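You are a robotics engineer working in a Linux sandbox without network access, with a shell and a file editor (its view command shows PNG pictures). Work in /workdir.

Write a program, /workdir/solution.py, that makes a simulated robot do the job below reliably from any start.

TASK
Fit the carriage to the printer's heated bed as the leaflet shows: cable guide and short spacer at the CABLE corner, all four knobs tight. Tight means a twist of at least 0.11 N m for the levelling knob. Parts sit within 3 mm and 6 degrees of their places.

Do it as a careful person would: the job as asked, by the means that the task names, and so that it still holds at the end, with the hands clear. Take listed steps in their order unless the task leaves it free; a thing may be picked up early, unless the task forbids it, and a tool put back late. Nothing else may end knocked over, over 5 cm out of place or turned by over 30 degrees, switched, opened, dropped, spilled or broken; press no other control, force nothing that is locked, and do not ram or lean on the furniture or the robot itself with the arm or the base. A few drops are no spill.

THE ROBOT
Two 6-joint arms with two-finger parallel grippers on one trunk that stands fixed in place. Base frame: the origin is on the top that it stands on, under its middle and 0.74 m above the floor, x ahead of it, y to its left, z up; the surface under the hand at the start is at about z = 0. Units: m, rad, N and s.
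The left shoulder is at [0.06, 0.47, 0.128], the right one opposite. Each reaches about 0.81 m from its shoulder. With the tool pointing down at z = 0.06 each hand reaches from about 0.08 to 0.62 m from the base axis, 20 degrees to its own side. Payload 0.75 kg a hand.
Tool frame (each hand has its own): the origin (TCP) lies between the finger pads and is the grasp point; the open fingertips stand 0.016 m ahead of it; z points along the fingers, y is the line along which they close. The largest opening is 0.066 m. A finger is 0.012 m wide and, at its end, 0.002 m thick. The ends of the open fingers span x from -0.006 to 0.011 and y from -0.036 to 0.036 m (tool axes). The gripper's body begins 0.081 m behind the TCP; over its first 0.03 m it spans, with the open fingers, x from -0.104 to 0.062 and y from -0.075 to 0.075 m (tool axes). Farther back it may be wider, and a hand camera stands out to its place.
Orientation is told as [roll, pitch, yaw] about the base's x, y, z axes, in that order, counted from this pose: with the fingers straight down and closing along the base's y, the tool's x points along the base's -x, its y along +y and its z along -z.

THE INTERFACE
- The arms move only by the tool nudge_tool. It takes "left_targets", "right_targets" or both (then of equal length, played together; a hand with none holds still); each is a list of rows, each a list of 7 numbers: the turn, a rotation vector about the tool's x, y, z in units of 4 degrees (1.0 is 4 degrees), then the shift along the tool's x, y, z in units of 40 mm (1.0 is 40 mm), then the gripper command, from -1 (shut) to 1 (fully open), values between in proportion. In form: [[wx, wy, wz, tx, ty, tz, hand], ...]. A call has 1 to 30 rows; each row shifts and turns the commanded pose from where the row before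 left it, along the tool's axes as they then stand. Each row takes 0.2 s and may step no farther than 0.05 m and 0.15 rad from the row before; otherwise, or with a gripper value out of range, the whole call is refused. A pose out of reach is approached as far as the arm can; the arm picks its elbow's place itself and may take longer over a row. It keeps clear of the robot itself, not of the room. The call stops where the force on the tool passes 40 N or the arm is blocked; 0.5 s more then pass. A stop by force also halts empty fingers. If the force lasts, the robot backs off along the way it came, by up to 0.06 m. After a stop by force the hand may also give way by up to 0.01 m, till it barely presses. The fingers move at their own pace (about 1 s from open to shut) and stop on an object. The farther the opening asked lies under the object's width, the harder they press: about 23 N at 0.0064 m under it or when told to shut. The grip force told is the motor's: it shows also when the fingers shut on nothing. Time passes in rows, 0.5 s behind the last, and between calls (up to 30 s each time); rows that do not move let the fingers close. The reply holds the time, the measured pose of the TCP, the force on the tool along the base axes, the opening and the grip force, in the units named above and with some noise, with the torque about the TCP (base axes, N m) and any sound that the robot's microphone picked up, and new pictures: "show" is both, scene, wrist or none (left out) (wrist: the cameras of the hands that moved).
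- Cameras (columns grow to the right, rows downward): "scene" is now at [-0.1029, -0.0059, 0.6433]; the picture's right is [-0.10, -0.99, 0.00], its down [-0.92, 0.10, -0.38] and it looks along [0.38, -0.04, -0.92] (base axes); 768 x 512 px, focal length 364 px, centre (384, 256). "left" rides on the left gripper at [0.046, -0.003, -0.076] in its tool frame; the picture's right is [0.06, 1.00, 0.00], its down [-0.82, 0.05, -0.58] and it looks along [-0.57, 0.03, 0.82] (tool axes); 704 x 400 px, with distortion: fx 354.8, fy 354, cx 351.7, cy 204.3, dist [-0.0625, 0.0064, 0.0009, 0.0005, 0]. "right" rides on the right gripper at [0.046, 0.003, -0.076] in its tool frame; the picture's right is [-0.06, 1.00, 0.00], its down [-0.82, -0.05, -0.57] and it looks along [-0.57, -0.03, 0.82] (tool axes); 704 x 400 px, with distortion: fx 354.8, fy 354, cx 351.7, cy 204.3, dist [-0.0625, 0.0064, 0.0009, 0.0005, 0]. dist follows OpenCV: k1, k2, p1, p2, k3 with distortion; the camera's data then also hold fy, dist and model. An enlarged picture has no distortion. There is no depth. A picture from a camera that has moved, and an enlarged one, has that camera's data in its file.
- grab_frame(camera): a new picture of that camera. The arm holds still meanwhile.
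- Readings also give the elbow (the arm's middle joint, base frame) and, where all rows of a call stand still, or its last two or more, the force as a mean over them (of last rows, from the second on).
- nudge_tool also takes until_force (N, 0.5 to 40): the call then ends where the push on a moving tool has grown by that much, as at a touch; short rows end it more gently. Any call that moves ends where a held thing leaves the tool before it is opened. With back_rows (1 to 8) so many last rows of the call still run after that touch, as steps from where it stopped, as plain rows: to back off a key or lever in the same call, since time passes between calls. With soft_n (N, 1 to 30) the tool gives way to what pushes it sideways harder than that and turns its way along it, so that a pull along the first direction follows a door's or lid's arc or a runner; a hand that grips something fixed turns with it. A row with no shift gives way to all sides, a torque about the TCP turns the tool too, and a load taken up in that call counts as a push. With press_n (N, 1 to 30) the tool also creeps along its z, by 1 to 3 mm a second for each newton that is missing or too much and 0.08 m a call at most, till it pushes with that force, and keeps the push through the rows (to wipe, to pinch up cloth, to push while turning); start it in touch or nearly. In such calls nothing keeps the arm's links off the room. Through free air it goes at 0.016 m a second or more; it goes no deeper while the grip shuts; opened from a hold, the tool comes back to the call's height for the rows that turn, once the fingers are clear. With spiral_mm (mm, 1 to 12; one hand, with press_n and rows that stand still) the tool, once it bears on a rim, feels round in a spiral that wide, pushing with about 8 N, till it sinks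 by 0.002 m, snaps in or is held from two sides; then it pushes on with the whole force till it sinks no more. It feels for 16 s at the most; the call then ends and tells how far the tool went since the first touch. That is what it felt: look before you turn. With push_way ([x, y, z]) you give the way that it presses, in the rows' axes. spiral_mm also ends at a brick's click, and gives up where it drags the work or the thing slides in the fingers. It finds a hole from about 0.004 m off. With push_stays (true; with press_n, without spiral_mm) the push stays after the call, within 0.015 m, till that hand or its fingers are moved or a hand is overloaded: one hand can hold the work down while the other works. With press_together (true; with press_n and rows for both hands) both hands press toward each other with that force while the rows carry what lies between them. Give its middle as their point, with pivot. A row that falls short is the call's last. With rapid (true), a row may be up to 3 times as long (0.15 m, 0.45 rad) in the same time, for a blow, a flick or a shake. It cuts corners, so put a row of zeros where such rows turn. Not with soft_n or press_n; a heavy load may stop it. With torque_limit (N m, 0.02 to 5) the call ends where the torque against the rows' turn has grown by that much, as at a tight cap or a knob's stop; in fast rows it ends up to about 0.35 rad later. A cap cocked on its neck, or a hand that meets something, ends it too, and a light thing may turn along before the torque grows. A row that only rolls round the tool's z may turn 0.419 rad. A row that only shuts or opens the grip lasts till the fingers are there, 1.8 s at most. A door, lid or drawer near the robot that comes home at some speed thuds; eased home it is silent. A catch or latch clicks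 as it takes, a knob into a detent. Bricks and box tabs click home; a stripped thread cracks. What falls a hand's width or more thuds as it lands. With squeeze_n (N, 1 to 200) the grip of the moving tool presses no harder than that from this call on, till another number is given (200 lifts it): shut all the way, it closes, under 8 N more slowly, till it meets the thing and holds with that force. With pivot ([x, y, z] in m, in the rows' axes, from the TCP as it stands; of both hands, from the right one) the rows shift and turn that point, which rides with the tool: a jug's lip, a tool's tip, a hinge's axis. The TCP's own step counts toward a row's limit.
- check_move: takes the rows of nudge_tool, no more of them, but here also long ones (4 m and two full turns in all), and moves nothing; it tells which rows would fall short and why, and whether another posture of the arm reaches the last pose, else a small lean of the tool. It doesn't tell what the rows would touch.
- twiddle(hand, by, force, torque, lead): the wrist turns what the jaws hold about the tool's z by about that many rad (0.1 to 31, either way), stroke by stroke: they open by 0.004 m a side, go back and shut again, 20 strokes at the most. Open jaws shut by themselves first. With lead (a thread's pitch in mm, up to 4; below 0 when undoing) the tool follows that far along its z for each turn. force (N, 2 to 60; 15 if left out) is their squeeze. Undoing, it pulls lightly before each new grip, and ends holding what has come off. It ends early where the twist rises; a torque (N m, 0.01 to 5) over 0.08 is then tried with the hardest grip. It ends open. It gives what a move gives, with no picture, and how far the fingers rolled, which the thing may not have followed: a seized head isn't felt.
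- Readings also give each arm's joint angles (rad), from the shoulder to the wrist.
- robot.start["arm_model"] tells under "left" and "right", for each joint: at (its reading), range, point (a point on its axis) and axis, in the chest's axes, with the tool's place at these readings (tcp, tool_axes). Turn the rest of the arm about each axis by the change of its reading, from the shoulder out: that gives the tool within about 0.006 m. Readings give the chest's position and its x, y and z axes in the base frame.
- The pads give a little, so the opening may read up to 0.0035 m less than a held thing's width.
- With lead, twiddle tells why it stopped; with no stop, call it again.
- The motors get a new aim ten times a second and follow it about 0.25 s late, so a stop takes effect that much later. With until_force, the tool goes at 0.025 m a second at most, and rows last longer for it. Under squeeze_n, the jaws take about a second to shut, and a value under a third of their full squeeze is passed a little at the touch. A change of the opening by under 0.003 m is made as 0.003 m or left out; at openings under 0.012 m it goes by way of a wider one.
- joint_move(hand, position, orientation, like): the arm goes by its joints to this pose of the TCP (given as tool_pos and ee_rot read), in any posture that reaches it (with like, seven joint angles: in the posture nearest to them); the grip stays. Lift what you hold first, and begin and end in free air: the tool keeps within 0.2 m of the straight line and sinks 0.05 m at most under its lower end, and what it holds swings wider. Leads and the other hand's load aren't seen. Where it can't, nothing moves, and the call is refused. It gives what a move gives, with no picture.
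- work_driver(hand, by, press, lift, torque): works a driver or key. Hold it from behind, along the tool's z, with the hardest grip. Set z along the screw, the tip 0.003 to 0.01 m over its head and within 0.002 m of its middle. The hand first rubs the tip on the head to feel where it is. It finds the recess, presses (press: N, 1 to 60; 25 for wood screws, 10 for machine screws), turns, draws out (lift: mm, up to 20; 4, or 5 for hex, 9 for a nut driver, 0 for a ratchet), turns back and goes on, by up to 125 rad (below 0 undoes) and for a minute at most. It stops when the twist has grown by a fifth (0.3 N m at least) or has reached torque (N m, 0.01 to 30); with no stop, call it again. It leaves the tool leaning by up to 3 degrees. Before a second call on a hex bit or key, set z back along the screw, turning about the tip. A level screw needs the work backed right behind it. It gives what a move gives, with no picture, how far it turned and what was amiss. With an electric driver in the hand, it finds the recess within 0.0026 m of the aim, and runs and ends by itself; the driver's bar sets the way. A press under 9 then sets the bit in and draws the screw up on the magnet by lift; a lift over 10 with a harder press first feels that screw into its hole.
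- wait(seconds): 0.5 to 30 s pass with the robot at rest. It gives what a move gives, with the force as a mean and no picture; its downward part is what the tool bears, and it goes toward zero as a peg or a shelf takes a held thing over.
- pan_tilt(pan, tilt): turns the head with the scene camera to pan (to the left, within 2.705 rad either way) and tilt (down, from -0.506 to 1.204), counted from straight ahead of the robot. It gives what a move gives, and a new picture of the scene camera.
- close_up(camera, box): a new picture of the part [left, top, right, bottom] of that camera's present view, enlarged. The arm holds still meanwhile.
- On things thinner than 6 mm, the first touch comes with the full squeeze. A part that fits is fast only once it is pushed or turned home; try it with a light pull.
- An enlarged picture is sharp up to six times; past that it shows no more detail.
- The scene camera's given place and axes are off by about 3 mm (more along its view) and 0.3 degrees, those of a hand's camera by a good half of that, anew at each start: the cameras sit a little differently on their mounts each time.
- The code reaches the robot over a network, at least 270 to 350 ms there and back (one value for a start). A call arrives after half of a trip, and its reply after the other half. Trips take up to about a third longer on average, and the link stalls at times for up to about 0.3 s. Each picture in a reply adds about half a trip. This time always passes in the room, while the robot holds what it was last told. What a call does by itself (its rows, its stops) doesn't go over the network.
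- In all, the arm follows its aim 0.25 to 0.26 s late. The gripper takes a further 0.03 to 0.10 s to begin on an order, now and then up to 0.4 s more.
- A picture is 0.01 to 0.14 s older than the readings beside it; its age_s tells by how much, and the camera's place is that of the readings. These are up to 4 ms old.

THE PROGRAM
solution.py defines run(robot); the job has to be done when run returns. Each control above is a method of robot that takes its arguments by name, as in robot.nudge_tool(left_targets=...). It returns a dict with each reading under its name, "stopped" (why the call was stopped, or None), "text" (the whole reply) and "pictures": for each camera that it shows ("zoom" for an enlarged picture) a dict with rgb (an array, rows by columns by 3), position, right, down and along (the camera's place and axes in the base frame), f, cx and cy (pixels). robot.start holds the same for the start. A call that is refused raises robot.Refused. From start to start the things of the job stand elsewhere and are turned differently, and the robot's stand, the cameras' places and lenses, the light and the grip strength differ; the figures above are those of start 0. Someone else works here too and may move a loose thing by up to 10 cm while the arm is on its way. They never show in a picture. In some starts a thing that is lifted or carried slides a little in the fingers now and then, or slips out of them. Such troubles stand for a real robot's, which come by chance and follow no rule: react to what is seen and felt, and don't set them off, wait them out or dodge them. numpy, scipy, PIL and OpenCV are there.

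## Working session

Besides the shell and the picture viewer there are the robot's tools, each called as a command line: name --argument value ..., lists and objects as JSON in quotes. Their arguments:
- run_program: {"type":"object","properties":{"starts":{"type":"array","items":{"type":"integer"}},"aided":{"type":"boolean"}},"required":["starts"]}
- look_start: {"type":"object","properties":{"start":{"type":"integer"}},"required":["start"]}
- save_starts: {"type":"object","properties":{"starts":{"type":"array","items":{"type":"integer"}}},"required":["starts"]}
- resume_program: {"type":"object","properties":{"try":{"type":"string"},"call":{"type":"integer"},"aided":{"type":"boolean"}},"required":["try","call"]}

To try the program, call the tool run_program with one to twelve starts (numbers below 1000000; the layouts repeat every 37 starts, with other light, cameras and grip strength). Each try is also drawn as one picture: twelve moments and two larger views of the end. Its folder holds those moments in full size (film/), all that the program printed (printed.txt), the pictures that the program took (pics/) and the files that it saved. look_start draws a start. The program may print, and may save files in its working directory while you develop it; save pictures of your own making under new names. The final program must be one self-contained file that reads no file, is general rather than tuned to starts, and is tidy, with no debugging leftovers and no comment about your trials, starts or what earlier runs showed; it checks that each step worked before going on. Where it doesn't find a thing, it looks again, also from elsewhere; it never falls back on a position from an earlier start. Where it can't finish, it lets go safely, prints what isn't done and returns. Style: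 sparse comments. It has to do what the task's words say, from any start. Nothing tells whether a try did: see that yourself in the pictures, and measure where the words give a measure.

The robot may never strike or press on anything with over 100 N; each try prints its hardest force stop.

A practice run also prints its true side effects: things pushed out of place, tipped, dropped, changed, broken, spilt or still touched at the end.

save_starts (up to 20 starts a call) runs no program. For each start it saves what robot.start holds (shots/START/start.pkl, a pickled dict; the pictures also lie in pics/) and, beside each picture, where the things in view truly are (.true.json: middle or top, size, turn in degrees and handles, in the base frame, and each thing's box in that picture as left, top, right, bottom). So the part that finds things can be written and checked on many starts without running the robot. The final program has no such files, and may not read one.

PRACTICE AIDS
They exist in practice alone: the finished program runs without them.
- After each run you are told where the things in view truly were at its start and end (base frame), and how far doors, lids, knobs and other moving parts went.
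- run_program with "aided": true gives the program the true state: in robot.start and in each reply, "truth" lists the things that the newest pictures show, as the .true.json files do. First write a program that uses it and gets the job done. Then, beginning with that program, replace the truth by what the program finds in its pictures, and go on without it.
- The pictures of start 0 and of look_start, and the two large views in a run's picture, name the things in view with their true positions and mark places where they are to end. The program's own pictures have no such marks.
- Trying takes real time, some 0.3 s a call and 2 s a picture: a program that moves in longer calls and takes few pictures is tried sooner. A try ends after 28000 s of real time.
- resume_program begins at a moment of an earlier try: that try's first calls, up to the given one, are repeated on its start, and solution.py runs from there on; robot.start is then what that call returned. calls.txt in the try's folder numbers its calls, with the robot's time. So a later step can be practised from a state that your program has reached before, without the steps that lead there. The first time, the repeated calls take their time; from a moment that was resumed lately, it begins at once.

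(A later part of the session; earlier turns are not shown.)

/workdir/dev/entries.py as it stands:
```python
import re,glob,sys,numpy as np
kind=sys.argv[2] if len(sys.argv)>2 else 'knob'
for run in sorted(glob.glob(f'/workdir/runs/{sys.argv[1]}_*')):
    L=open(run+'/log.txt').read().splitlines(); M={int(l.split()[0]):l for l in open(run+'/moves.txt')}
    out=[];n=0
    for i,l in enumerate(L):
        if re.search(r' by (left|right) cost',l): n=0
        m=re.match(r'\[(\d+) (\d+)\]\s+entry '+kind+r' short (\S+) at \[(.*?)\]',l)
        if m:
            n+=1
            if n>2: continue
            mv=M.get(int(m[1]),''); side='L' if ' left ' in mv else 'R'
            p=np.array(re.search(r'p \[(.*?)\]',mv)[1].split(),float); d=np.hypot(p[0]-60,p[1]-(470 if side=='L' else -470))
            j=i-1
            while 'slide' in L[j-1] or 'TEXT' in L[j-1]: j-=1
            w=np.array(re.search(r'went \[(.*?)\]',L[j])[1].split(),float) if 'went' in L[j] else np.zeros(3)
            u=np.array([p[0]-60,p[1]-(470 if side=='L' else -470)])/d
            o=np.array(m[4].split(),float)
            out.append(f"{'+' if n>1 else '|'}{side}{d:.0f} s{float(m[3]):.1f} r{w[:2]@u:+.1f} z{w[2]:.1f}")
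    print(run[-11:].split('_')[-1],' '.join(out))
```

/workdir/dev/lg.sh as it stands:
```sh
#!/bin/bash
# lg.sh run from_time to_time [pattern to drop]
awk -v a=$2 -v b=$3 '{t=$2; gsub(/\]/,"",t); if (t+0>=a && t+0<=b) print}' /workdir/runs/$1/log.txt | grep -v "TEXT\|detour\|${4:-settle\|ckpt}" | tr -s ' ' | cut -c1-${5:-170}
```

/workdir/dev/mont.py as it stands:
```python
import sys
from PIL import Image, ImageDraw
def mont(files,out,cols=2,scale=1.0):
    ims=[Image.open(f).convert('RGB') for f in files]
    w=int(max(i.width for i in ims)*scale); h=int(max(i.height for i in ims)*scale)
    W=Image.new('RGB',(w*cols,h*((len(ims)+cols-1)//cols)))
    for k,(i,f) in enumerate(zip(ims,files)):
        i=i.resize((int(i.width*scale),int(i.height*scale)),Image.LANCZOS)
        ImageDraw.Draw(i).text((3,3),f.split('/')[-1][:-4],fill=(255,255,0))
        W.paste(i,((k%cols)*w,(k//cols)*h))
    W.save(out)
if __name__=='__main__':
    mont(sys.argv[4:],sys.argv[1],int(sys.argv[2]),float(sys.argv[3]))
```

run_program --starts '[20,21,22,23,24,25,26,41,40,51,75,79]' --aided false

```text
start 20: the program ran to its end; ended at 1535 s after 742 calls; force stops 1, the hardest at 40 N; side effects: none; picture: runs/019_start20/film.png
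truly, at the start (base frame, m): heated bed middle [0.222, 0.012, 0.019], turned -90.0 degrees; cable guide middle [0.275, 0.308, 0.018], turned 132.0 degrees; short spacer middle [0.23, 0.34, 0.015], turned -90.0 degrees; long spacer middle [0.23, 0.288, 0.017], turned -90.0 degrees; long spacer middle [0.214, 0.235, 0.017], turned 81.0 degrees; long spacer middle [0.23, 0.184, 0.017], turned -90.0 degrees; bed carriage middle [0.19, -0.258, 0.018], turned 176.0 degrees; levelling knob middle [0.176, 0.347, 0.015], turned -138.0 degrees; levelling knob middle [0.069, 0.286, 0.007], turned 111.0 degrees; levelling knob middle [0.092, 0.18, 0.007], turned -95.0 degrees; levelling knob middle [0.292, 0.22, 0.015], turned -90.0 degrees; model kit box middle [0.52, -0.43, 0.035], turned -96.0 degrees; spacer board middle [0.23, 0.265, 0.006], turned -90.0 degrees; carriage board middle [0.201, -0.233, 0.004], turned -103.0 degrees; leaflet middle [0.487, -0.004, 0.133], turned -88.0 degrees
truly, at the end (base frame, m): heated bed middle [0.217, 0.013, 0.019], turned -92.0 degrees; long spacer middle [0.289, -0.064, 0.013], turned 103.0 degrees; bed carriage middle [0.217, 0.014, 0.032], turned 88.0 degrees; levelling knob middle [0.145, 0.091, 0.033], turned 156.0 degrees; levelling knob middle [0.289, -0.064, 0.033], turned 96.0 degrees; levelling knob middle [0.139, -0.059, 0.033], turned 178.0 degrees; levelling knob middle [0.295, 0.086, 0.033], turned 128.0 degrees; spacer board middle [0.231, 0.266, 0.006], turned -90.0 degrees; model kit box middle [0.52, -0.43, 0.035], turned -96.0 degrees; carriage board middle [0.202, -0.233, 0.004], turned -103.0 degrees
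[65] Looking again: the cable guide is not where it was seen.
[1535] undone []

start 21: the program ran to its end; ended at 1708 s after 873 calls; force stops 1, the hardest at 54 N; side effects: none; picture: runs/019_start21/film.png
truly, at the start (base frame, m): heated bed middle [0.256, -0.016, 0.019], turned -92.0 degrees; cable guide middle [0.367, 0.293, 0.016], turned -25.0 degrees; short spacer middle [0.28, 0.29, 0.015], turned -90.0 degrees; long spacer middle [0.292, 0.254, 0.017], turned 46.0 degrees; long spacer middle [0.28, 0.186, 0.017], turned -90.0 degrees; long spacer middle [0.248, 0.159, 0.017], turned 5.0 degrees; bed carriage middle [0.27, -0.336, 0.018], turned -41.0 degrees; levelling knob middle [0.174, 0.295, 0.013], turned -93.0 degrees; levelling knob middle [0.199, 0.236, 0.015], turned 165.0 degrees; levelling knob middle [0.083, 0.146, 0.007], turned 133.0 degrees; levelling knob middle [0.329, 0.196, 0.015], turned -33.0 degrees; spacer board middle [0.28, 0.215, 0.006], turned -90.0 degrees; leaflet middle [0.547, -0.113, 0.133], turned -95.0 degrees; carriage board middle [0.242, -0.297, 0.004], turned -78.0 degrees
truly, at the end (base frame, m): heated bed middle [0.249, -0.018, 0.019], turned -94.0 degrees; cable guide middle [0.344, 0.05, 0.01], turned -95.0 degrees; bed carriage middle [0.248, -0.018, 0.032], turned -94.0 degrees; levelling knob middle [0.318, -0.098, 0.033], turned -136.0 degrees; levelling knob middle [0.179, 0.062, 0.033], turned 139.0 degrees; levelling knob middle [0.169, -0.088, 0.033], turned 69.0 degrees; levelling knob middle [0.328, 0.052, 0.033], turned -179.0 degrees; carriage board middle [0.242, -0.297, 0.004], turned -78.0 degrees; spacer board middle [0.28, 0.215, 0.006], turned -90.0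 degrees; model kit box middle [0.57, -0.48, 0.035], turned -96.0 degrees
[113] Looking again: the cable guide has tipped in the fingers.
[1708] undone []

start 22: the program ran to its end; ended at 1517 s after 731 calls; force stops 0; side effects: none; picture: runs/019_start22/film.png
truly, at the start (base frame, m): heated bed middle [0.213, 0.029, 0.019], turned -93.0 degrees; cable guide middle [0.281, 0.297, 0.016], turned -1.0 degrees; short spacer middle [0.23, 0.34, 0.015], turned -90.0 degrees; long spacer middle [0.23, 0.288, 0.017], turned -90.0 degrees; long spacer middle [0.24, 0.231, 0.017], turned 32.0 degrees; long spacer middle [0.205, 0.169, 0.017], turned -111.0 degrees; bed carriage middle [0.169, -0.289, 0.018], turned -134.0 degrees; levelling knob middle [-0.021, 0.233, 0.007], turned -41.0 degrees; levelling knob middle [0.064, 0.276, 0.007], turned 61.0 degrees; levelling knob middle [0.134, 0.19, 0.015], turned -23.0 degrees; levelling knob middle [0.292, 0.22, 0.015], turned -90.0 degrees; model kit box middle [0.52, -0.43, 0.035], turned -96.0 degrees; spacer board middle [0.23, 0.265, 0.006], turned -90.0 degrees; carriage board middle [0.218, -0.242, 0.004], turned -92.0 degrees; leaflet middle [0.477, -0.028, 0.133], turned -95.0 degrees
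truly, at the end (base frame, m): heated bed middle [0.204, 0.03, 0.019], turned -93.0 degrees; long spacer middle [0.274, -0.049, 0.013], turned -76.0 degrees; bed carriage middle [0.204, 0.031, 0.032], turned 87.0 degrees; levelling knob middle [0.275, -0.049, 0.033], turned 8.0 degrees; levelling knob middle [0.134, 0.11, 0.033], turned 61.0 degrees; levelling knob middle [0.284, 0.101, 0.033], turned -137.0 degrees; levelling knob middle [0.125, -0.04, 0.033], turned -74.0 degrees; spacer board middle [0.23, 0.266, 0.006], turned -90.0 degrees; model kit box middle [0.52, -0.43, 0.035], turned -96.0 degrees; carriage board middle [0.217, -0.242, 0.004], turned -92.0 degrees
[1517] undone []

start 23: the program ran to its end; ended at 1609 s after 773 calls; force stops 0; side effects: none; picture: runs/019_start23/film.png
truly, at the start (base frame, m): heated bed middle [0.268, -0.034, 0.019], turned -94.0 degrees; cable guide middle [0.343, 0.285, 0.018], turned -90.0 degrees; short spacer middle [0.317, 0.319, 0.015], turned 24.0 degrees; long spacer middle [0.326, 0.247, 0.017], turned 64.0 degrees; long spacer middle [0.25, 0.179, 0.017], turned -170.0 degrees; long spacer middle [0.324, 0.148, 0.017], turned 157.0 degrees; bed carriage middle [0.31, -0.345, 0.018], turned 84.0 degrees; levelling knob middle [0.173, 0.299, 0.012], turned 100.0 degrees; levelling knob middle [0.17, 0.209, 0.009], turned -57.0 degrees; levelling knob middle [0.206, 0.128, 0.015], turned -17.0 degrees; levelling knob middle [0.376, 0.146, 0.015], turned 7.0 degrees; leaflet middle [0.562, -0.027, 0.133], turned -93.0 degrees; spacer board middle [0.28, 0.215, 0.006], turned -90.0 degrees; carriage board middle [0.293, -0.311, 0.004], turned -105.0 degrees
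truly, at the end (base frame, m): heated bed middle [0.261, -0.033, 0.019], turned -96.0 degrees; cable guide middle [0.359, 0.032, 0.01], turned -96.0 degrees; bed carriage middle [0.261, -0.033, 0.032], turned 84.0 degrees; levelling knob middle [0.328, -0.115, 0.033], turned 73.0 degrees; levelling knob middle [0.179, -0.1, 0.033], turned -38.0 degrees; levelling knob middle [0.343, 0.034, 0.033], turned -131.0 degrees; levelling knob middle [0.194, 0.049, 0.033], turned -47.0 degrees; carriage board middle [0.293, -0.311, 0.004], turned -105.0 degrees; spacer board middle [0.28, 0.215, 0.006], turned -90.0 degrees; model kit box middle [0.57, -0.48, 0.035], turned -96.0 degrees
[1608] undone []

start 24: the program ran to its end; ended at 1486 s after 735 calls; force stops 0; side effects: none; picture: runs/019_start24/film.png
truly, at the start (base frame, m): heated bed middle [0.201, 0.023, 0.019], turned -94.0 degrees; cable guide middle [0.294, 0.335, 0.018], turned -90.0 degrees; short spacer middle [0.234, 0.326, 0.015], turned -89.0 degrees; long spacer middle [0.252, 0.28, 0.017], turned -93.0 degrees; long spacer middle [0.249, 0.249, 0.017], turned 8.0 degrees; long spacer middle [0.275, 0.169, 0.017], turned 149.0 degrees; bed carriage middle [0.176, -0.278, 0.018], turned 125.0 degrees; levelling knob middle [0.165, 0.34, 0.015], turned -90.0 degrees; levelling knob middle [0.045, 0.293, 0.007], turned -42.0 degrees; levelling knob middle [0.165, 0.207, 0.015], turned 114.0 degrees; levelling knob middle [0.327, 0.256, 0.015], turned 109.0 degrees; model kit box middle [0.52, -0.43, 0.035], turned -96.0 degrees; spacer board middle [0.23, 0.265, 0.006], turned -90.0 degrees; carriage board middle [0.211, -0.246, 0.004], turned -72.0 degrees; leaflet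 middle [0.481, -0.051, 0.133], turned -80.0 degrees
truly, at the end (base frame, m): heated bed middle [0.192, 0.02, 0.019], turned -95.0 degrees; long spacer middle [0.26, -0.062, 0.013], turned -137.0 degrees; bed carriage middle [0.192, 0.021, 0.032], turned 85.0 degrees; levelling knob middle [0.125, 0.102, 0.033], turned -114.0 degrees; levelling knob middle [0.26, -0.062, 0.033], turned 4.0 degrees; levelling knob middle [0.274, 0.088, 0.033], turned -24.0 degrees; levelling knob middle [0.111, -0.048, 0.033], turned 156.0 degrees; spacer board middle [0.23, 0.265, 0.006], turned -90.0 degrees; carriage board middle [0.211, -0.246, 0.004], turned -72.0 degrees; model kit box middle [0.52, -0.43, 0.035], turned -96.0 degrees
[1486] undone []

start 25: the program ran to its end; ended at 1668 s after 790 calls; force stops 0; side effects: none; picture: runs/019_start25/film.png
truly, at the start (base frame, m): heated bed middle [0.219, 0.031, 0.019], turned -91.0 degrees; cable guide middle [0.302, 0.304, 0.016], turned -68.0 degrees; short spacer middle [0.237, 0.374, 0.015], turned -92.0 degrees; long spacer middle [0.23, 0.288, 0.017], turned -90.0 degrees; long spacer middle [0.249, 0.245, 0.017], turned -155.0 degrees; long spacer middle [0.246, 0.172, 0.017], turned 113.0 degrees; bed carriage middle [0.213, -0.307, 0.018], turned -87.0 degrees; levelling knob middle [0.122, 0.336, 0.009], turned 156.0 degrees; levelling knob middle [0.115, 0.274, 0.008], turned -79.0 degrees; levelling knob middle [0.182, 0.187, 0.015], turned -1.0 degrees; levelling knob middle [0.314, 0.243, 0.015], turned -61.0 degrees; model kit box middle [0.52, -0.43, 0.035], turned -96.0 degrees; spacer board middle [0.23, 0.265, 0.006], turned -90.0 degrees; carriage board middle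 [0.238, -0.251, 0.004], turned -83.0 degrees; leaflet middle [0.481, 0.072, 0.133], turned -91.0 degrees
truly, at the end (base frame, m): heated bed middle [0.211, 0.033, 0.019], turned -92.0 degrees; long spacer middle [0.282, -0.045, 0.013], turned -132.0 degrees; bed carriage middle [0.211, 0.034, 0.032], turned -92.0 degrees; levelling knob middle [0.139, 0.111, 0.033], turned 99.0 degrees; levelling knob middle [0.283, -0.045, 0.033], turned -103.0 degrees; levelling knob middle [0.133, -0.039, 0.033], turned -102.0 degrees; levelling knob middle [0.289, 0.105, 0.033], turned 156.0 degrees; spacer board middle [0.231, 0.266, 0.006], turned -90.0 degrees; carriage board middle [0.238, -0.251, 0.004], turned -83.0 degrees; model kit box middle [0.52, -0.43, 0.035], turned -96.0 degrees
[1668] undone []

start 26: the program ran to its end; ended at 1732 s after 841 calls; force stops 0; side effects: none; picture: runs/019_start26/film.png
truly, at the start (base frame, m): heated bed middle [0.306, -0.034, 0.019], turned -96.0 degrees; cable guide middle [0.349, 0.287, 0.018], turned 179.0 degrees; short spacer middle [0.269, 0.315, 0.015], turned -10.0 degrees; long spacer middle [0.304, 0.23, 0.017], turned -62.0 degrees; long spacer middle [0.271, 0.189, 0.017], turned -74.0 degrees; long spacer middle [0.298, 0.089, 0.008], turned -177.0 degrees; bed carriage middle [0.264, -0.361, 0.018], turned 124.0 degrees; levelling knob middle [0.063, 0.15, 0.007], turned -32.0 degrees; levelling knob middle [0.196, 0.196, 0.015], turned -84.0 degrees; levelling knob middle [0.153, 0.124, 0.007], turned -90.0 degrees; levelling knob middle [0.349, 0.174, 0.015], turned -90.0 degrees; leaflet middle [0.536, -0.032, 0.133], turned -88.0 degrees; spacer board middle [0.287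, 0.219, 0.006], turned -90.0 degrees; carriage board middle [0.27, -0.306, 0.004], turned -91.0 degrees
truly, at the end (base frame, m): heated bed middle [0.299, -0.031, 0.019], turned -98.0 degrees; cable guide middle [0.399, 0.031, 0.01], turned -98.0 degrees; bed carriage middle [0.298, -0.031, 0.032], turned 82.0 degrees; levelling knob middle [0.363, -0.115, 0.033], turned -56.0 degrees; levelling knob middle [0.235, 0.054, 0.033], turned -119.0 degrees; levelling knob middle [0.214, -0.095, 0.033], turned -33.0 degrees; levelling knob middle [0.383, 0.033, 0.033], turned 90.0 degrees; carriage board middle [0.27, -0.306, 0.004], turned -91.0 degrees; spacer board middle [0.287, 0.219, 0.006], turned -89.0 degrees; model kit box middle [0.57, -0.48, 0.035], turned -96.0 degrees
[88] Looking again: the cable guide can't be fitted as it is held.
[1732] undone []

start 41: the program ran to its end; ended at 4069 s after 2084 calls; force stops 21, the hardest at 51 N; side effects: none; picture: runs/019_start41/film.png
truly, at the start (base frame, m): heated bed middle [0.325, -0.08, 0.019], turned -90.0 degrees; cable guide middle [0.379, 0.274, 0.016], turned -35.0 degrees; short spacer middle [0.33, 0.24, 0.015], turned -90.0 degrees; long spacer middle [0.33, 0.188, 0.017], turned -90.0 degrees; long spacer middle [0.299, 0.166, 0.017], turned -10.0 degrees; long spacer middle [0.306, 0.044, 0.009], turned 79.0 degrees; bed carriage middle [0.267, -0.334, 0.018], turned 177.0 degrees; levelling knob middle [0.103, 0.227, 0.007], turned -90.0 degrees; levelling knob middle [0.22, 0.184, 0.009], turned 123.0 degrees; levelling knob middle [0.236, 0.097, 0.015], turned -11.0 degrees; levelling knob middle [0.392, 0.12, 0.015], turned -90.0 degrees; spacer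 board middle [0.33, 0.165, 0.006], turned -90.0 degrees; leaflet middle [0.611, -0.099, 0.133], turned -90.0 degrees; carriage board middle [0.337, -0.367, 0.004], turned -100.0 degrees
truly, at the end (base frame, m): heated bed middle [0.307, -0.043, 0.019], turned -95.0 degrees; cable guide middle [0.405, 0.023, 0.01], turned -96.0 degrees; long spacer middle [0.239, 0.038, 0.014], turned -87.0 degrees; long spacer middle [0.226, -0.112, 0.014], turned 10.0 degrees; bed carriage middle [0.307, -0.044, 0.033], turned 85.0 degrees; levelling knob middle [0.147, 0.053, 0.007], turned 70.0 degrees; levelling knob middle [0.226, -0.112, 0.037], turned 42.0 degrees; levelling knob middle [0.263, -0.197, 0.007], turned 120.0 degrees; levelling knob middle [0.388, 0.025, 0.033], turned 136.0 degrees; carriage board middle [0.337, -0.367, 0.004], turned -100.0 degrees; spacer board middle [0.332, 0.171, 0.006], turned -91.0 degrees; model kit box middle [0.62, -0.53, 0.035], turned -96.0 degrees
[107] Looking again: the left arm does not reach there.
[203] Looking again: something is under the right hand.
[271] Looking again: the right arm does not reach there.
[338] Looking again: the right arm does not reach there.
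[1174] Looking again: the knob has tipped in the fingers.
[1301] Looking again: the knob has tipped in the fingers.
[1670] Looking again: the knob has tipped in the fingers.
[1782] Looking again: the knob does not sit in its place.
[1918] Looking again: the knob does not sit in its place.
[2186] Looking again: something is under the right hand.
[2344] Looking again: something is under the right hand.
[2582] Looking again: something is under the right hand.
[2730] Looking again: something is under the right hand.
[2902] Looking again: something is under the right hand.
[3067] Looking again: something is under the right hand.
[3497] Looking again: the knob does not go on.
[3727] Looking again: something is under the right hand.
[4038] Looking again: the knob does not go on.
[4068] undone ['fit a knob', 'fit a knob', 'fit a knob']

start 40: the program ran to its end; ended at 1600 s after 790 calls; force stops 0; side effects: none; picture: runs/019_start40/film.png
truly, at the start (base frame, m): heated bed middle [0.243, 0.022, 0.019], turned -93.0 degrees; cable guide middle [0.299, 0.342, 0.018], turned -95.0 degrees; short spacer middle [0.236, 0.353, 0.015], turned -95.0 degrees; long spacer middle [0.21, 0.309, 0.017], turned 105.0 degrees; long spacer middle [0.241, 0.243, 0.017], turned -50.0 degrees; long spacer middle [0.255, 0.168, 0.017], turned -27.0 degrees; bed carriage middle [0.226, -0.296, 0.018], turned 120.0 degrees; levelling knob middle [-0.022, 0.223, 0.007], turned 43.0 degrees; levelling knob middle [0.076, 0.229, 0.007], turned 101.0 degrees; levelling knob middle [0.173, 0.205, 0.015], turned -71.0 degrees; levelling knob middle [0.288, 0.209, 0.015], turned -95.0 degrees; leaflet middle [0.483, -0.06, 0.133], turned -90.0 degrees; spacer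 board middle [0.23, 0.278, 0.006], turned -95.0 degrees; carriage board middle [0.212, -0.266, 0.004], turned -86.0 degrees
truly, at the end (base frame, m): heated bed middle [0.235, 0.022, 0.019], turned -94.0 degrees; long spacer middle [0.304, -0.058, 0.013], turned -14.0 degrees; bed carriage middle [0.235, 0.023, 0.032], turned 86.0 degrees; levelling knob middle [0.304, -0.059, 0.033], turned 35.0 degrees; levelling knob middle [0.166, 0.103, 0.033], turned 93.0 degrees; levelling knob middle [0.155, -0.047, 0.033], turned -164.0 degrees; levelling knob middle [0.316, 0.091, 0.033], turned 120.0 degrees; spacer board middle [0.23, 0.278, 0.006], turned -95.0 degrees; carriage board middle [0.212, -0.266, 0.004], turned -86.0 degrees; model kit box middle [0.52, -0.43, 0.035], turned -96.0 degrees
[1600] undone []

start 51: the program ran to its end; ended at 2398 s after 1180 calls; force stops 0; side effects: none; picture: runs/019_start51/film.png
truly, at the start (base frame, m): heated bed middle [0.324, -0.086, 0.019], turned 169.0 degrees; cable guide middle [0.42, 0.263, 0.016], turned -25.0 degrees; short spacer middle [0.313, 0.243, 0.015], turned 52.0 degrees; long spacer middle [0.333, 0.193, 0.017], turned -90.0 degrees; long spacer middle [0.329, 0.153, 0.017], turned -2.0 degrees; long spacer middle [0.334, 0.089, 0.017], turned -90.0 degrees; bed carriage middle [0.353, -0.38, 0.018], turned -84.0 degrees; levelling knob middle [0.268, 0.245, 0.015], turned -90.0 degrees; levelling knob middle [0.076, 0.118, 0.007], turned 63.0 degrees; levelling knob middle [0.158, 0.076, 0.007], turned -168.0 degrees; levelling knob middle [0.41, 0.174, 0.015], turned 18.0 degrees; spacer board middle [0.333, 0.17, 0.006], turned -90.0 degrees; leaflet middle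 [0.582, -0.139, 0.133], turned -87.0 degrees; carriage board middle [0.318, -0.349, 0.004], turned -93.0 degrees
truly, at the end (base frame, m): heated bed middle [0.307, -0.088, 0.019], turned 168.0 degrees; cable guide middle [0.36, -0.192, 0.01], turned 167.0 degrees; short spacer middle [0.364, -0.177, 0.015], turned 36.0 degrees; long spacer middle [0.217, -0.145, 0.013], turned -32.0 degrees; long spacer middle [0.249, 0.001, 0.013], turned -90.0 degrees; bed carriage middle [0.307, -0.087, 0.032], turned -12.0 degrees; levelling knob middle [0.396, -0.031, 0.033], turned -98.0 degrees; levelling knob middle [0.217, -0.145, 0.033], turned 31.0 degrees; levelling knob middle [0.364, -0.177, 0.033], turned 173.0 degrees; levelling knob middle [0.249, 0.001, 0.033], turned -23.0 degrees; carriage board middle [0.318, -0.349, 0.004], turned -93.0 degrees; spacer board middle [0.334, 0.17, 0.006], turned -90.0 degrees; model kit box middle [0.62, -0.53, 0.035], turned -96.0 degrees
[437] Looking again: the short spacer has tipped in the fingers.
[1605] Looking again: the knob has tipped in the fingers.
[1734] Looking again: the knob has tipped in the fingers.
[2043] Looking again: the right arm is blocked on its way.
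[2145] Looking again: the knob is not in the fingers.
[2397] undone []

start 75: the program ran to its end; ended at 1765 s after 829 calls; force stops 0; side effects: none; picture: runs/019_start75/film.png
truly, at the start (base frame, m): heated bed middle [0.305, 0.029, 0.019], turned -85.0 degrees; cable guide middle [0.378, 0.375, 0.014], turned 75.0 degrees; short spacer middle [0.277, 0.366, 0.015], turned -90.0 degrees; long spacer middle [0.277, 0.314, 0.017], turned -90.0 degrees; long spacer middle [0.259, 0.279, 0.017], turned 6.0 degrees; long spacer middle [0.277, 0.21, 0.017], turned -90.0 degrees; bed carriage middle [0.235, -0.251, 0.018], turned -113.0 degrees; levelling knob middle [0.064, 0.321, 0.007], turned 134.0 degrees; levelling knob middle [0.206, 0.326, 0.015], turned 83.0 degrees; levelling knob middle [0.114, 0.227, 0.007], turned -72.0 degrees; levelling knob middle [0.337, 0.286, 0.015], turned 71.0 degrees; spacer board middle [0.277, 0.291, 0.006], turned -90.0 degrees; leaflet middle [0.538, 0.003, 0.133], turned -90.0 degrees; carriage board middle [0.281, -0.229, 0.004], turned -85.0 degrees
truly, at the end (base frame, m): heated bed middle [0.285, 0.026, 0.019], turned -84.0 degrees; cable guide middle [0.367, 0.111, 0.01], turned -82.0 degrees; short spacer middle [0.352, 0.109, 0.015], turned 172.0 degrees; long spacer middle [0.202, 0.093, 0.013], turned -113.0 degrees; long spacer middle [0.368, -0.041, 0.013], turned -34.0 degrees; bed carriage middle [0.285, 0.027, 0.032], turned 96.0 degrees; levelling knob middle [0.368, -0.04, 0.033], turned -33.0 degrees; levelling knob middle [0.202, 0.092, 0.033], turned 26.0 degrees; levelling knob middle [0.219, -0.057, 0.033], turned -152.0 degrees; levelling knob middle [0.351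, 0.109, 0.033], turned -73.0 degrees; spacer board middle [0.277, 0.291, 0.006], turned -90.0 degrees; carriage board middle [0.281, -0.229, 0.004], turned -85.0 degrees; model kit box middle [0.57, -0.43, 0.035], turned -96.0 degrees
[549] Looking again: the right arm is blocked on its way.
[629] Looking again: the right arm is blocked on its way.
[650] Looking again: the carriage is not in the fingers.
[1764] undone []

start 79: the program ran to its end; ended at 2152 s after 1019 calls; force stops 0; side effects: none; picture: runs/019_start79/film.png
truly, at the start (base frame, m): heated bed middle [0.29, 0.057, 0.019], turned -84.0 degrees; cable guide middle [0.329, 0.446, 0.012], turned -157.0 degrees; short spacer middle [0.295, 0.383, 0.015], turned -157.0 degrees; long spacer middle [0.28, 0.338, 0.017], turned -90.0 degrees; long spacer middle [0.253, 0.299, 0.017], turned -4.0 degrees; long spacer middle [0.268, 0.219, 0.017], turned -163.0 degrees; bed carriage middle [0.256, -0.22, 0.018], turned -77.0 degrees; levelling knob middle [0.215, 0.39, 0.015], turned -90.0 degrees; levelling knob middle [0.185, 0.317, 0.015], turned -169.0 degrees; levelling knob middle [0.111, 0.258, 0.007], turned -59.0 degrees; levelling knob middle [0.322, 0.252, 0.015], turned -93.0 degrees; leaflet middle [0.532, 0.018, 0.133], turned -89.0 degrees; carriage board middle [0.25, -0.194, 0.004], turned -107.0 degrees; spacer board middle [0.28, 0.315, 0.006], turned -90.0 degrees
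truly, at the end (base frame, m): heated bed middle [0.283, 0.059, 0.019], turned -86.0 degrees; long spacer middle [0.362, -0.011, 0.013], turned -38.0 degrees; bed carriage middle [0.282, 0.06, 0.032], turned 94.0 degrees; levelling knob middle [0.362, -0.011, 0.033], turned -155.0 degrees; levelling knob middle [0.353, 0.139, 0.033], turned 62.0 degrees; levelling knob middle [0.203, 0.129, 0.033], turned -71.0 degrees; levelling knob middle [0.212, -0.021, 0.033], turned 118.0 degrees; spacer board middle [0.28, 0.315, 0.006], turned -90.0 degrees; carriage board middle [0.25, -0.194, 0.004], turned -107.0 degrees; model kit box middle [0.57, -0.38, 0.035], turned -96.0 degrees
[70] Looking again: the cable guide is not where it was seen.
[92] Looking again: the cable guide is not where it was seen.
[186] Looking again: the cable guide is not where it was seen.
[280] Looking again: the cable guide is not where it was seen.
[374] Looking again: the cable guide is not where it was seen.
[469] Looking again: the cable guide is not where it was seen.
[564] Looking again: the cable guide is not where it was seen.
[668] Looking again: the cable guide does not keep still.
[2152] undone []
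```

```bash
cd /workdir; python3 dev/entries.py 019 2>&1 | cut -c1-330; grep "mount\|cal " runs/019_start41/log.txt | tr -s ' ' | cut -c1-150 | head -4; grep "entry knob\|placed knob\|TROUBLE\|knob by\|tighten" runs/019_start41/log.txt | awk '{t=$2+0; if (t>900) print}' | tr -s ' ' | cut -c1-80 | head -64
```

```text
start20 |L451 s0.2 r+0.6 z-6.2 |L537 s0.0 r+0.4 z-7.0 |L392 s1.0 r-0.8 z-9.4 |R472 s-0.6 r+0.2 z-7.0
start21 |L508 s0.3 r+0.5 z-5.2 |R395 s0.2 r-0.7 z-8.7 |L434 s1.0 r-0.6 z-8.6 |R453 s4.6 r+0.4 z-6.3 +R452 s-1.4 r-0.0 z-7.1
start22 |L436 s0.1 r-0.3 z-5.6 |L519 s0.1 r-0.1 z-8.3 |L375 s0.4 r-0.5 z-9.1 |R478 s-0.6 r+0.0 z-6.6
start23 |L518 s-0.0 r+0.4 z-5.5 |R394 s-0.5 r-0.1 z-7.3 |L443 s1.1 r-0.4 z-8.1 |R450 s-0.6 r+0.2 z-8.1
start24 |L440 s-0.5 r-0.0 z-8.9 |L522 s-0.1 r-0.1 z-8.2 |L379 s0.8 r+0.1 z-9.1 |R459 s-0.4 r+0.2 z-6.3
start25 |L437 s0.9 r-0.3 z-10.0 |L520 s1.1 r-0.1 z-7.9 |L374 s1.2 r-0.1 z-8.9 |R485 s5.9 r+0.2 z-6.7 +R484 s-0.3 r+0.1 z-5.5
start26 |L551 s-0.0 r-0.0 z-7.3 |R410 s0.4 r-0.2 z-6.6 |L461 s0.3 r-0.2 z-9.3 |R474 s-0.4 r-0.2 z-5.4
start40 |L463 s0.7 r-0.3 z-7.3 |L529 s0.1 r-0.2 z-8.1 |L387 s0.4 r-0.1 z-5.7 |R482 s0.5 r-0.0 z-7.4
Traceback (most recent call last):
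  File "/workdir/dev/entries.py", line 13, in <module>
    p=np.array(re.search(r'p \[(.*?)\]',mv)[1].split(),float); d=np.hypot(p[0]-60,p[1]-(470 if side=='L' else -470))
               ~~~~~~~~~~~~~~~~~~~~~~~~~~~~^^^
TypeError: 'NoneType' object is not subscriptable
[10 10] mount 0.92 [ 0.05 0. -0.08]
[12 18] cal right [0.93 0.85 0.99 0.76 0. ] bias [ 2.18 -0.48 0.81 -2.27 -3.59 1.83] bed [-2.53 4.38 0.95] cost 3.6
[14 22] cal right [0.92 0.89 0.94 0. 0. ] bias [ 1.67 -0.18 0.43 -2.01 -3.42 0.91] bed [-2.8 6.15 6.1 ] cost 6.7
[16 30] cal right [0.94 0.92 0.99 0. 0. ] bias [ 1.7 -0.12 0.22 -2.02 -3.28 0.9 ] bed [-2.76 6.65 7.3 ] cost 9.1
[551 1023] knob by left cost 3.01 lean 0.00 direct False
[575 1071] knob by right cost 0.06 lean 0.00 direct True
[597 1112] entry knob short 5.6 at [-0.28 2.07 5.56 12.21 2.12 0.07]
[610 1133] entry knob short 6.3 at [-0.69 1.4 6.26 3.21 0.18 -0.13]
[623 1154] entry knob short 6.1 at [-0.46 0.37 6.12 6.73 2.07 -1.49]
[635 1173] entry knob short 6.7 at [-0.18 2.83 6.72 12.06 3. -1.17]
[637 1174] TROUBLE the knob has tipped in the fingers
[654 1210] knob by right cost 0.13 lean 0.00 direct True
[679 1262] entry knob short 6.0 at [ 0.25 -2.66 6.07 -15.35 3.26 1.44]
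[692 1283] entry knob short 5.4 at [-0.13 -0.25 5.42 -7.99 2.57 0.88]
[703 1300] entry knob short 5.3 at [ -1.81 -3.43 5.39 -23.22 8.38 3.63]
[705 1301] TROUBLE the knob has tipped in the fingers
[722 1337] knob by right cost 0.10 lean 0.00 direct True
[741 1370] entry knob short 0.4 at [-0.21 -0.15 0.44 -0.73 -4.98 -3.34]
[746 1376] placed knob 0.86 off [0.15 0.33 1.1 ] [0.07 0.12 0.17]
[747 1378] tighten right stroke -2.4 2.3
[829 1581] knob by left cost 3.01 lean 0.00 direct False
[854 1632] knob by right cost 0.10 lean 0.00 direct True
[875 1668] entry knob short 5.4 at [-0.63 3.54 5.37 19.34 3.68 -1.72]
[877 1670] TROUBLE the knob has tipped in the fingers
[893 1704] knob by right cost 0.06 lean 0.00 direct True
[912 1734] entry knob short 3.3 at [ 0.59 0.22 3.28 10.23 -5.69 0.23]
[923 1749] entry knob short 2.8 at [-0.9 1.84 2.78 5.89 5.95 0.87]
[936 1771] entry knob short 0.5 at [ 3.22 2.43 0.46 12.44 -5.72 0.39]
[941 1777] placed knob 0.21 off [ 0.54 2.17 -1.95] [-0.93 0.15 0.05]
[944 1780] placed knob 0.25 off [-0.12 1.91 0.12] [-0.8 -0.47 0. ]
[947 1782] placed knob 0.14 off [ 2.69 3.6 -3.42] [-0.13 0.22 -0.04]
[947 1782] TROUBLE the knob does not sit in its place
[956 1798] knob by left cost 3.83 lean 0.00 direct False
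[985 1864] knob by right cost 0.30 lean 0.00 direct True
[1008 1907] entry knob short -0.2 at [ 2.33 -0.23 -0.2 -1.69 -8.82 -4.67]
[1013 1913] placed knob 0.25 off [ 2.7 0.69 -2.65] [ 1.21 0.38 -0. ]
[1016 1916] placed knob 0.33 off [ 0.6 -0.51 1.21] [-0.91 4.33 -0.03]
[1019 1918] placed knob 0.18 off [1.07 0.18 2.13] [-0.33 0.41 0. ]
[1019 1918] TROUBLE the knob does not sit in its place
[1029 1938] knob by left cost 3.56 lean 0.00 direct False
[1054 1995] knob by right cost 0.24 lean 0.00 direct True
[1081 2046] entry knob short 11.3 at [ 0.3 -0.02 11.28 4.08 6.22 -3.98]
[1101 2085] entry knob short 14.1 at [-0.11 0.61 14.12 4.58 4.93 -0.28]
[1117 2114] entry knob short 14.9 at [ 0.12 -0.67 14.93 0.94 4.02 2.75]
[1132 2142] entry knob short 13.6 at [-0.26 1.92 13.6 7. 5.99 2.29]
[1155 2186] TROUBLE something is under the right hand
[1172 2226] knob by right cost 0.45 lean 0.00 direct True
[1201 2286] entry knob short 14.0 at [ 0.71 -0.5 14.04 -7.82 -3.9 -0.6 ]
[1228 2344] TROUBLE something is under the right hand
[1245 2378] knob by right cost 0.72 lean 0.00 direct True
[1268 2426] entry knob short 11.5 at [-0.04 0.45 11.5 6.55 7.98 -0.78]
[1282 2451] entry knob short 13.8 at [-0.62 1.32 13.78 4.98 9.47 -5.61]
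[1312 2515] entry knob short 14.2 at [ 0.16 0.07 14.2 2.71 0.01 -3.49]
[1325 2535] entry knob short 15.0 at [ 1.17 1.86 14.95 -3.21 1. -3.92]
[1347 2582] TROUBLE something is under the right hand
[1363 2613] knob by right cost 0.09 lean 0.00 direct True
[1395 2671] entry knob short 12.3 at [ 1.21 2.82 12.28 1.88 -1.87 -1.2 ]
[1422 2730] TROUBLE something is under the right hand
[1438 2761] knob by right cost 0.71 lean 0.00 direct True
[1467 2809] entry knob short 10.8 at [-1.26 -1.45 10.83 10.31 -6.31 -4.6 ]
[1490 2855] entry knob short 14.2 at [ 2.39 0. 14.23 2.83 -8.15 1.8 ]
[1512 2902] TROUBLE something is under the right hand
[1529 2936] knob by right cost 0.62 lean 0.00 direct True
[1554 2984] entry knob short 11.7 at [-1.7 0.62 11.68 7.43 2.92 1.02]
[1566 3003] entry knob short 13.6 at [ 0.56 1.2 13.57 15.77 1.78 -0.2 ]
[1595 3067] TROUBLE something is under the right hand
[1613 3109] knob by right cost 1.18 lean 0.00 direct True
[1638 3159] entry knob short 14.6 at [ 0.53 0.47 14.62 -7.3 2.76 -7.04]
```

```bash
cd /workdir && sh dev/lg.sh 019_start41 1088 1175 'ckpt' 190 | cut -c1-190 | head -48; ls runs/019_start41/ov | awk -F_ '$1+0>=585 && $1+0<=750' | grep "bed\|placed" | tr '\n' ' '
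```

```text
[584 1088] gripped 0.0378 held [ 0. 0. 16.18] tilt 0.0
[586 1090] sight held 0.82 moved [ 0.19 -0.06 0.41] [-0.32 -0.27 -0. ] width 0.0378
[588 1096] settle 0 miss [ 1.11 -1.38 -3.92] spin [-0.48 0.17 0.04] dq [ 2.03 -10.3 6.8 2.51 -5.09 3.17] trim [-0.34 -8.26 1.21 -2.14 -2.82 -0.44] sg [ 1. 1. 1. 1. -1. 1.]
[589 1096] sight held 0.83 moved [-0.02 -0.01 0.04] [ 0.06 0.09 -0. ] width 0.0378
[590 1096] sight bed 1 1 [0.79 0.38 0.17 0.13 0.85] moved [-8.46 4.52 0.88] [0.61 0.11 0.72]
[592 1102] settle 0 miss [0.56 0.61 2.92] spin [ 0.55 -0.12 0.06] dq [ 1.68 7.99 -5.31 -3.8 6.41 2.84] trim [ 1.28 -16.5 6.65 -0.13 -6.9 2.09] sg [ 1. 1. 1. 1. -1. 1.]
[593 1105] settle 1 miss [-0.91 -0.12 0.02] spin [-0.06 0.1 0.05] dq [-0.9 1.37 -2.51 -0.77 -0.66 0.06] trim [ 2.63 -10.11 2.4 -3.17 -1.77 4.36] sg [ 1. 1. 1. 1. -1. 1.]
[594 1108] settle 2 miss [ 0.13 -0.38 -0.05] spin [0.03 0.03 0.06] dq [ 0.85 1.57 -3.14 -0.71 1.72 1.87] trim [ 2.23 -9.49 1.27 -3.52 -2.07 4.39] sg [ 1. 1. 1. 1. -1. 1.]
[595 1108] sight held 0.84 moved [-0.01 -0.01 0. ] [ 0.06 -0.01 0. ] width 0.0378
[595 1108] line up 0 miss [ 0.37 -0.16 -0.06] [ 0.02 -0.02 0.06]
[596 1110] slide 11.9 told 9.0 went [ 0.18 0.5 -5.08] F [11. 13.3 14.4]
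[597 1112] slide 11.9 told 15.1 went [ 1.03 1.82 -6.37] F [10.4 13. 16. ]
[597 1112] entry knob short 5.6 at [-0.28 2.07 5.56 12.21 2.12 0.07]
[599 1113] sight held 0.60 moved [-0.42 -0.01 1.2 ] [ 0.03 2.38 -0.01] width 0.0378
[601 1118] settle 0 miss [-0.29 0.21 -1.66] spin [-0.05 0.05 -0.07] dq [-0.57 -0.82 -4.02 -0.12 3.59 -1.83] trim [ 2.61 -8.79 -0.14 -3.84 -1.3 5.23] sg [ 1. 1. 1. 1. -1. 1.]
[602 1118] sight held 0.80 moved [ 1.4 0.02 -1.56] [ 0.11 3.26 -0.01] width 0.0378
[603 1118] sight bed 1 1 [0.73 0.29 0. 0.29 0.83] moved [ 0.05 -0.47 0.32] [-0.19 0.21 0.09]
[605 1124] settle 0 miss [0.6 0.19 2.07] spin [ 0.18 -0.2 0.16] dq [ 0.41 3.67 -0.08 0.71 0.99 3.11] trim [ 2.36 -9.16 -1.95 -3.89 0.32 4.41] sg [ 1. 1. 1. 1. -1. 1.]
[606 1127] settle 1 miss [ 0.84 0.15 -0.39] spin [ 0.07 0.03 -0.18] dq [ 1.46 -2.35 2.96 -1.04 0.09 -1.52] trim [ 2.54 -7.51 -1.99 -3.58 0.76 5.81] sg [ 1. 1. 1. 1. -1. 1.]
[607 1129] settle 2 miss [-0.28 0.29 0.89] spin [-0.05 0.05 -0.08] dq [-0.71 -1.01 4.96 0.04 -5.23 -2.08] trim [ 3.2 -8.57 -0.65 -4.05 0.8 5.13] sg [ 1. 1. 1. 1. -1. 1.]
[608 1129] sight held 0.79 moved [ 0.26 -0.01 -0.34] [-0.01 0.49 0. ] width 0.0378
[608 1129] line up 0 miss [-0.34 -0.27 1.21] [-0.56 -0.08 -0.08]
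[609 1132] slide 13.2 told 9.0 went [-0.24 0.01 -6.78] F [ 5.6 6.2 11.5]
[610 1133] slide 13.2 told 15.4 went [ 0.8 1.24 -6.95] F [ 7.3 9.5 16.6]
[610 1133] entry knob short 6.3 at [-0.69 1.4 6.26 3.21 0.18 -0.13]
[612 1135] sight held 0.84 moved [ 0.41 -0.01 -0.18] [ 0.12 2.29 -0.02] width 0.0378
[614 1140] settle 0 miss [-0.19 0.39 -0.22] spin [-0.05 0.13 0.01] dq [-0.15 -3.66 6.21 -1.37 -4.53 0.11] trim [ 2.88 -9.02 1.58 -4.03 -1.55 4.19] sg [ 1. 1. 1. 1. -1. 1.]
[615 1140] sight held 0.84 moved [ 0.15 -0.02 -0.16] [ 0.07 0.3 -0.01] width 0.0378
[616 1140] sight bed 1 1 [0.72 0.38 0. 0.22 0.76] moved [ 0.65 -0.3 -0.24] [-0.17 -0. 0.05]
[618 1145] settle 0 miss [-0.83 -0.75 -0.33] spin [-0.07 -0.06 -0.08] dq [-1.2 3.89 -8.1 2.11 3.8 -2.98] trim [ 2.81 -10.67 4.37 -4.64 -3.59 4.24] sg [ 1. 1. 1. 1. -1. 1.]
[619 1148] settle 1 miss [-0.45 0.6 1.39] spin [ 0.05 -0.08 -0.02] dq [-1.65 1.57 1.72 1.06 -1.74 -2.32] trim [ 2.27 -8.92 0.72 -3.69 -1.88 2.9 ] sg [ 1. 1. 1. 1. -1. 1.]
[620 1151] settle 2 miss [-0.12 -0.39 0.5 ] spin [ 0.13 -0.07 -0.06] dq [ 0.27 4.2 -6.18 -0.16 4.47 -0.81] trim [ 1.53 -8.21 1.5 -3.22 -2.66 1.86] sg [ 1. 1. 1. 1. -1. 1.]
[621 1151] sight held 0.84 moved [ 0.02 0.02 -0.06] [-0.08 0.03 0.01] width 0.0378
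[621 1151] line up 0 miss [ 0.17 -0.39 0.55] [ 0.09 0.12 -0.06]
[622 1153] slide 12.6 told 9.0 went [ 0.26 0.32 -6. ] F [ 3.3 2. 10. ]
[623 1154] slide 12.6 told 15.6 went [ 1.22 1.05 -6.43] F [-0.6 -2.4 13.9]
[623 1154] entry knob short 6.1 at [-0.46 0.37 6.12 6.73 2.07 -1.49]
[625 1156] sight held 0.87 moved [ 0.08 0.01 -0.03] [ 0.02 0.52 -0. ] width 0.0378
[627 1161] settle 0 miss [ 0.88 -0.78 0.17] spin [ 0.08 0.06 -0.19] dq [ 2.57 1.39 -2.08 -1.59 1.25 -0.64] trim [ 1.65 -6.32 -1.28 -3.29 -0.65 1.49] sg [ 1. 1. 1. 1. -1. 1.]
[628 1161] sight held 0.85 moved [ 0.03 -0.02 0.02] [ 0.1 0.06 -0.02] width 0.0378
[629 1161] sight bed 1 1 [0.73 0.29 0. 0. 0.76] moved [-0.98 0.34 -0.14] [ 0.12 -0.02 0.12]
[631 1166] settle 0 miss [ 0.04 -0.32 -2.91] spin [-0.14 0.05 0. ] dq [ 0.11 -3.63 -3.07 0.74 4.31 -0.02] trim [ 2.81 -5.69 -2.21 -4. -0.09 1.21] sg [ 1. 1. 1. 1. -1. 1.]
[632 1169] settle 1 miss [-0.11 0.46 0.76] spin [ 0.05 -0.2 -0.13] dq [-1.79 1.77 -0.93 3.24 1.95 -4.77] trim [ 2.85 -7.33 -3.6 -3.67 1.85 1.2 ] sg [ 1. 1. 1. 1. -1. 1.]
[633 1169] sight held 0.87 moved [ 0.01 0.01 -0.06] [-0.07 0.02 0.01] width 0.0378
[633 1169] line up 0 miss [-0.41 0.24 0.82] [ 0.15 -0.05 -0.13]
[634 1171] slide 12.8 told 9.0 went [ 0.25 1.11 -5.51] F [ 4.3 4.2 11. ]
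[635 1173] slide 12.8 told 15.5 went [ 0.98 2.24 -6.1 ] F [ 4.4 4.6 14.6]
[635 1173] entry knob short 6.7 at [-0.18 2.83 6.72 12.06 3. -1.17]
0590_bed.jpg 0603_bed.jpg 0616_bed.jpg 0629_bed.jpg 0669_bed.jpg 0685_bed.jpg 0698_bed.jpg 0736_bed.jpg 0745_bed.jpg 0746_placed.jpg 
```

```bash
cd /workdir && o=runs/019_start41/ov; python3 dev/mont.py /tmp/m1.png 2 1.25 $o/0590_bed.jpg $o/0595_held.jpg $o/0669_bed.jpg $o/0736_bed.jpg
```

```text
(no output)
```

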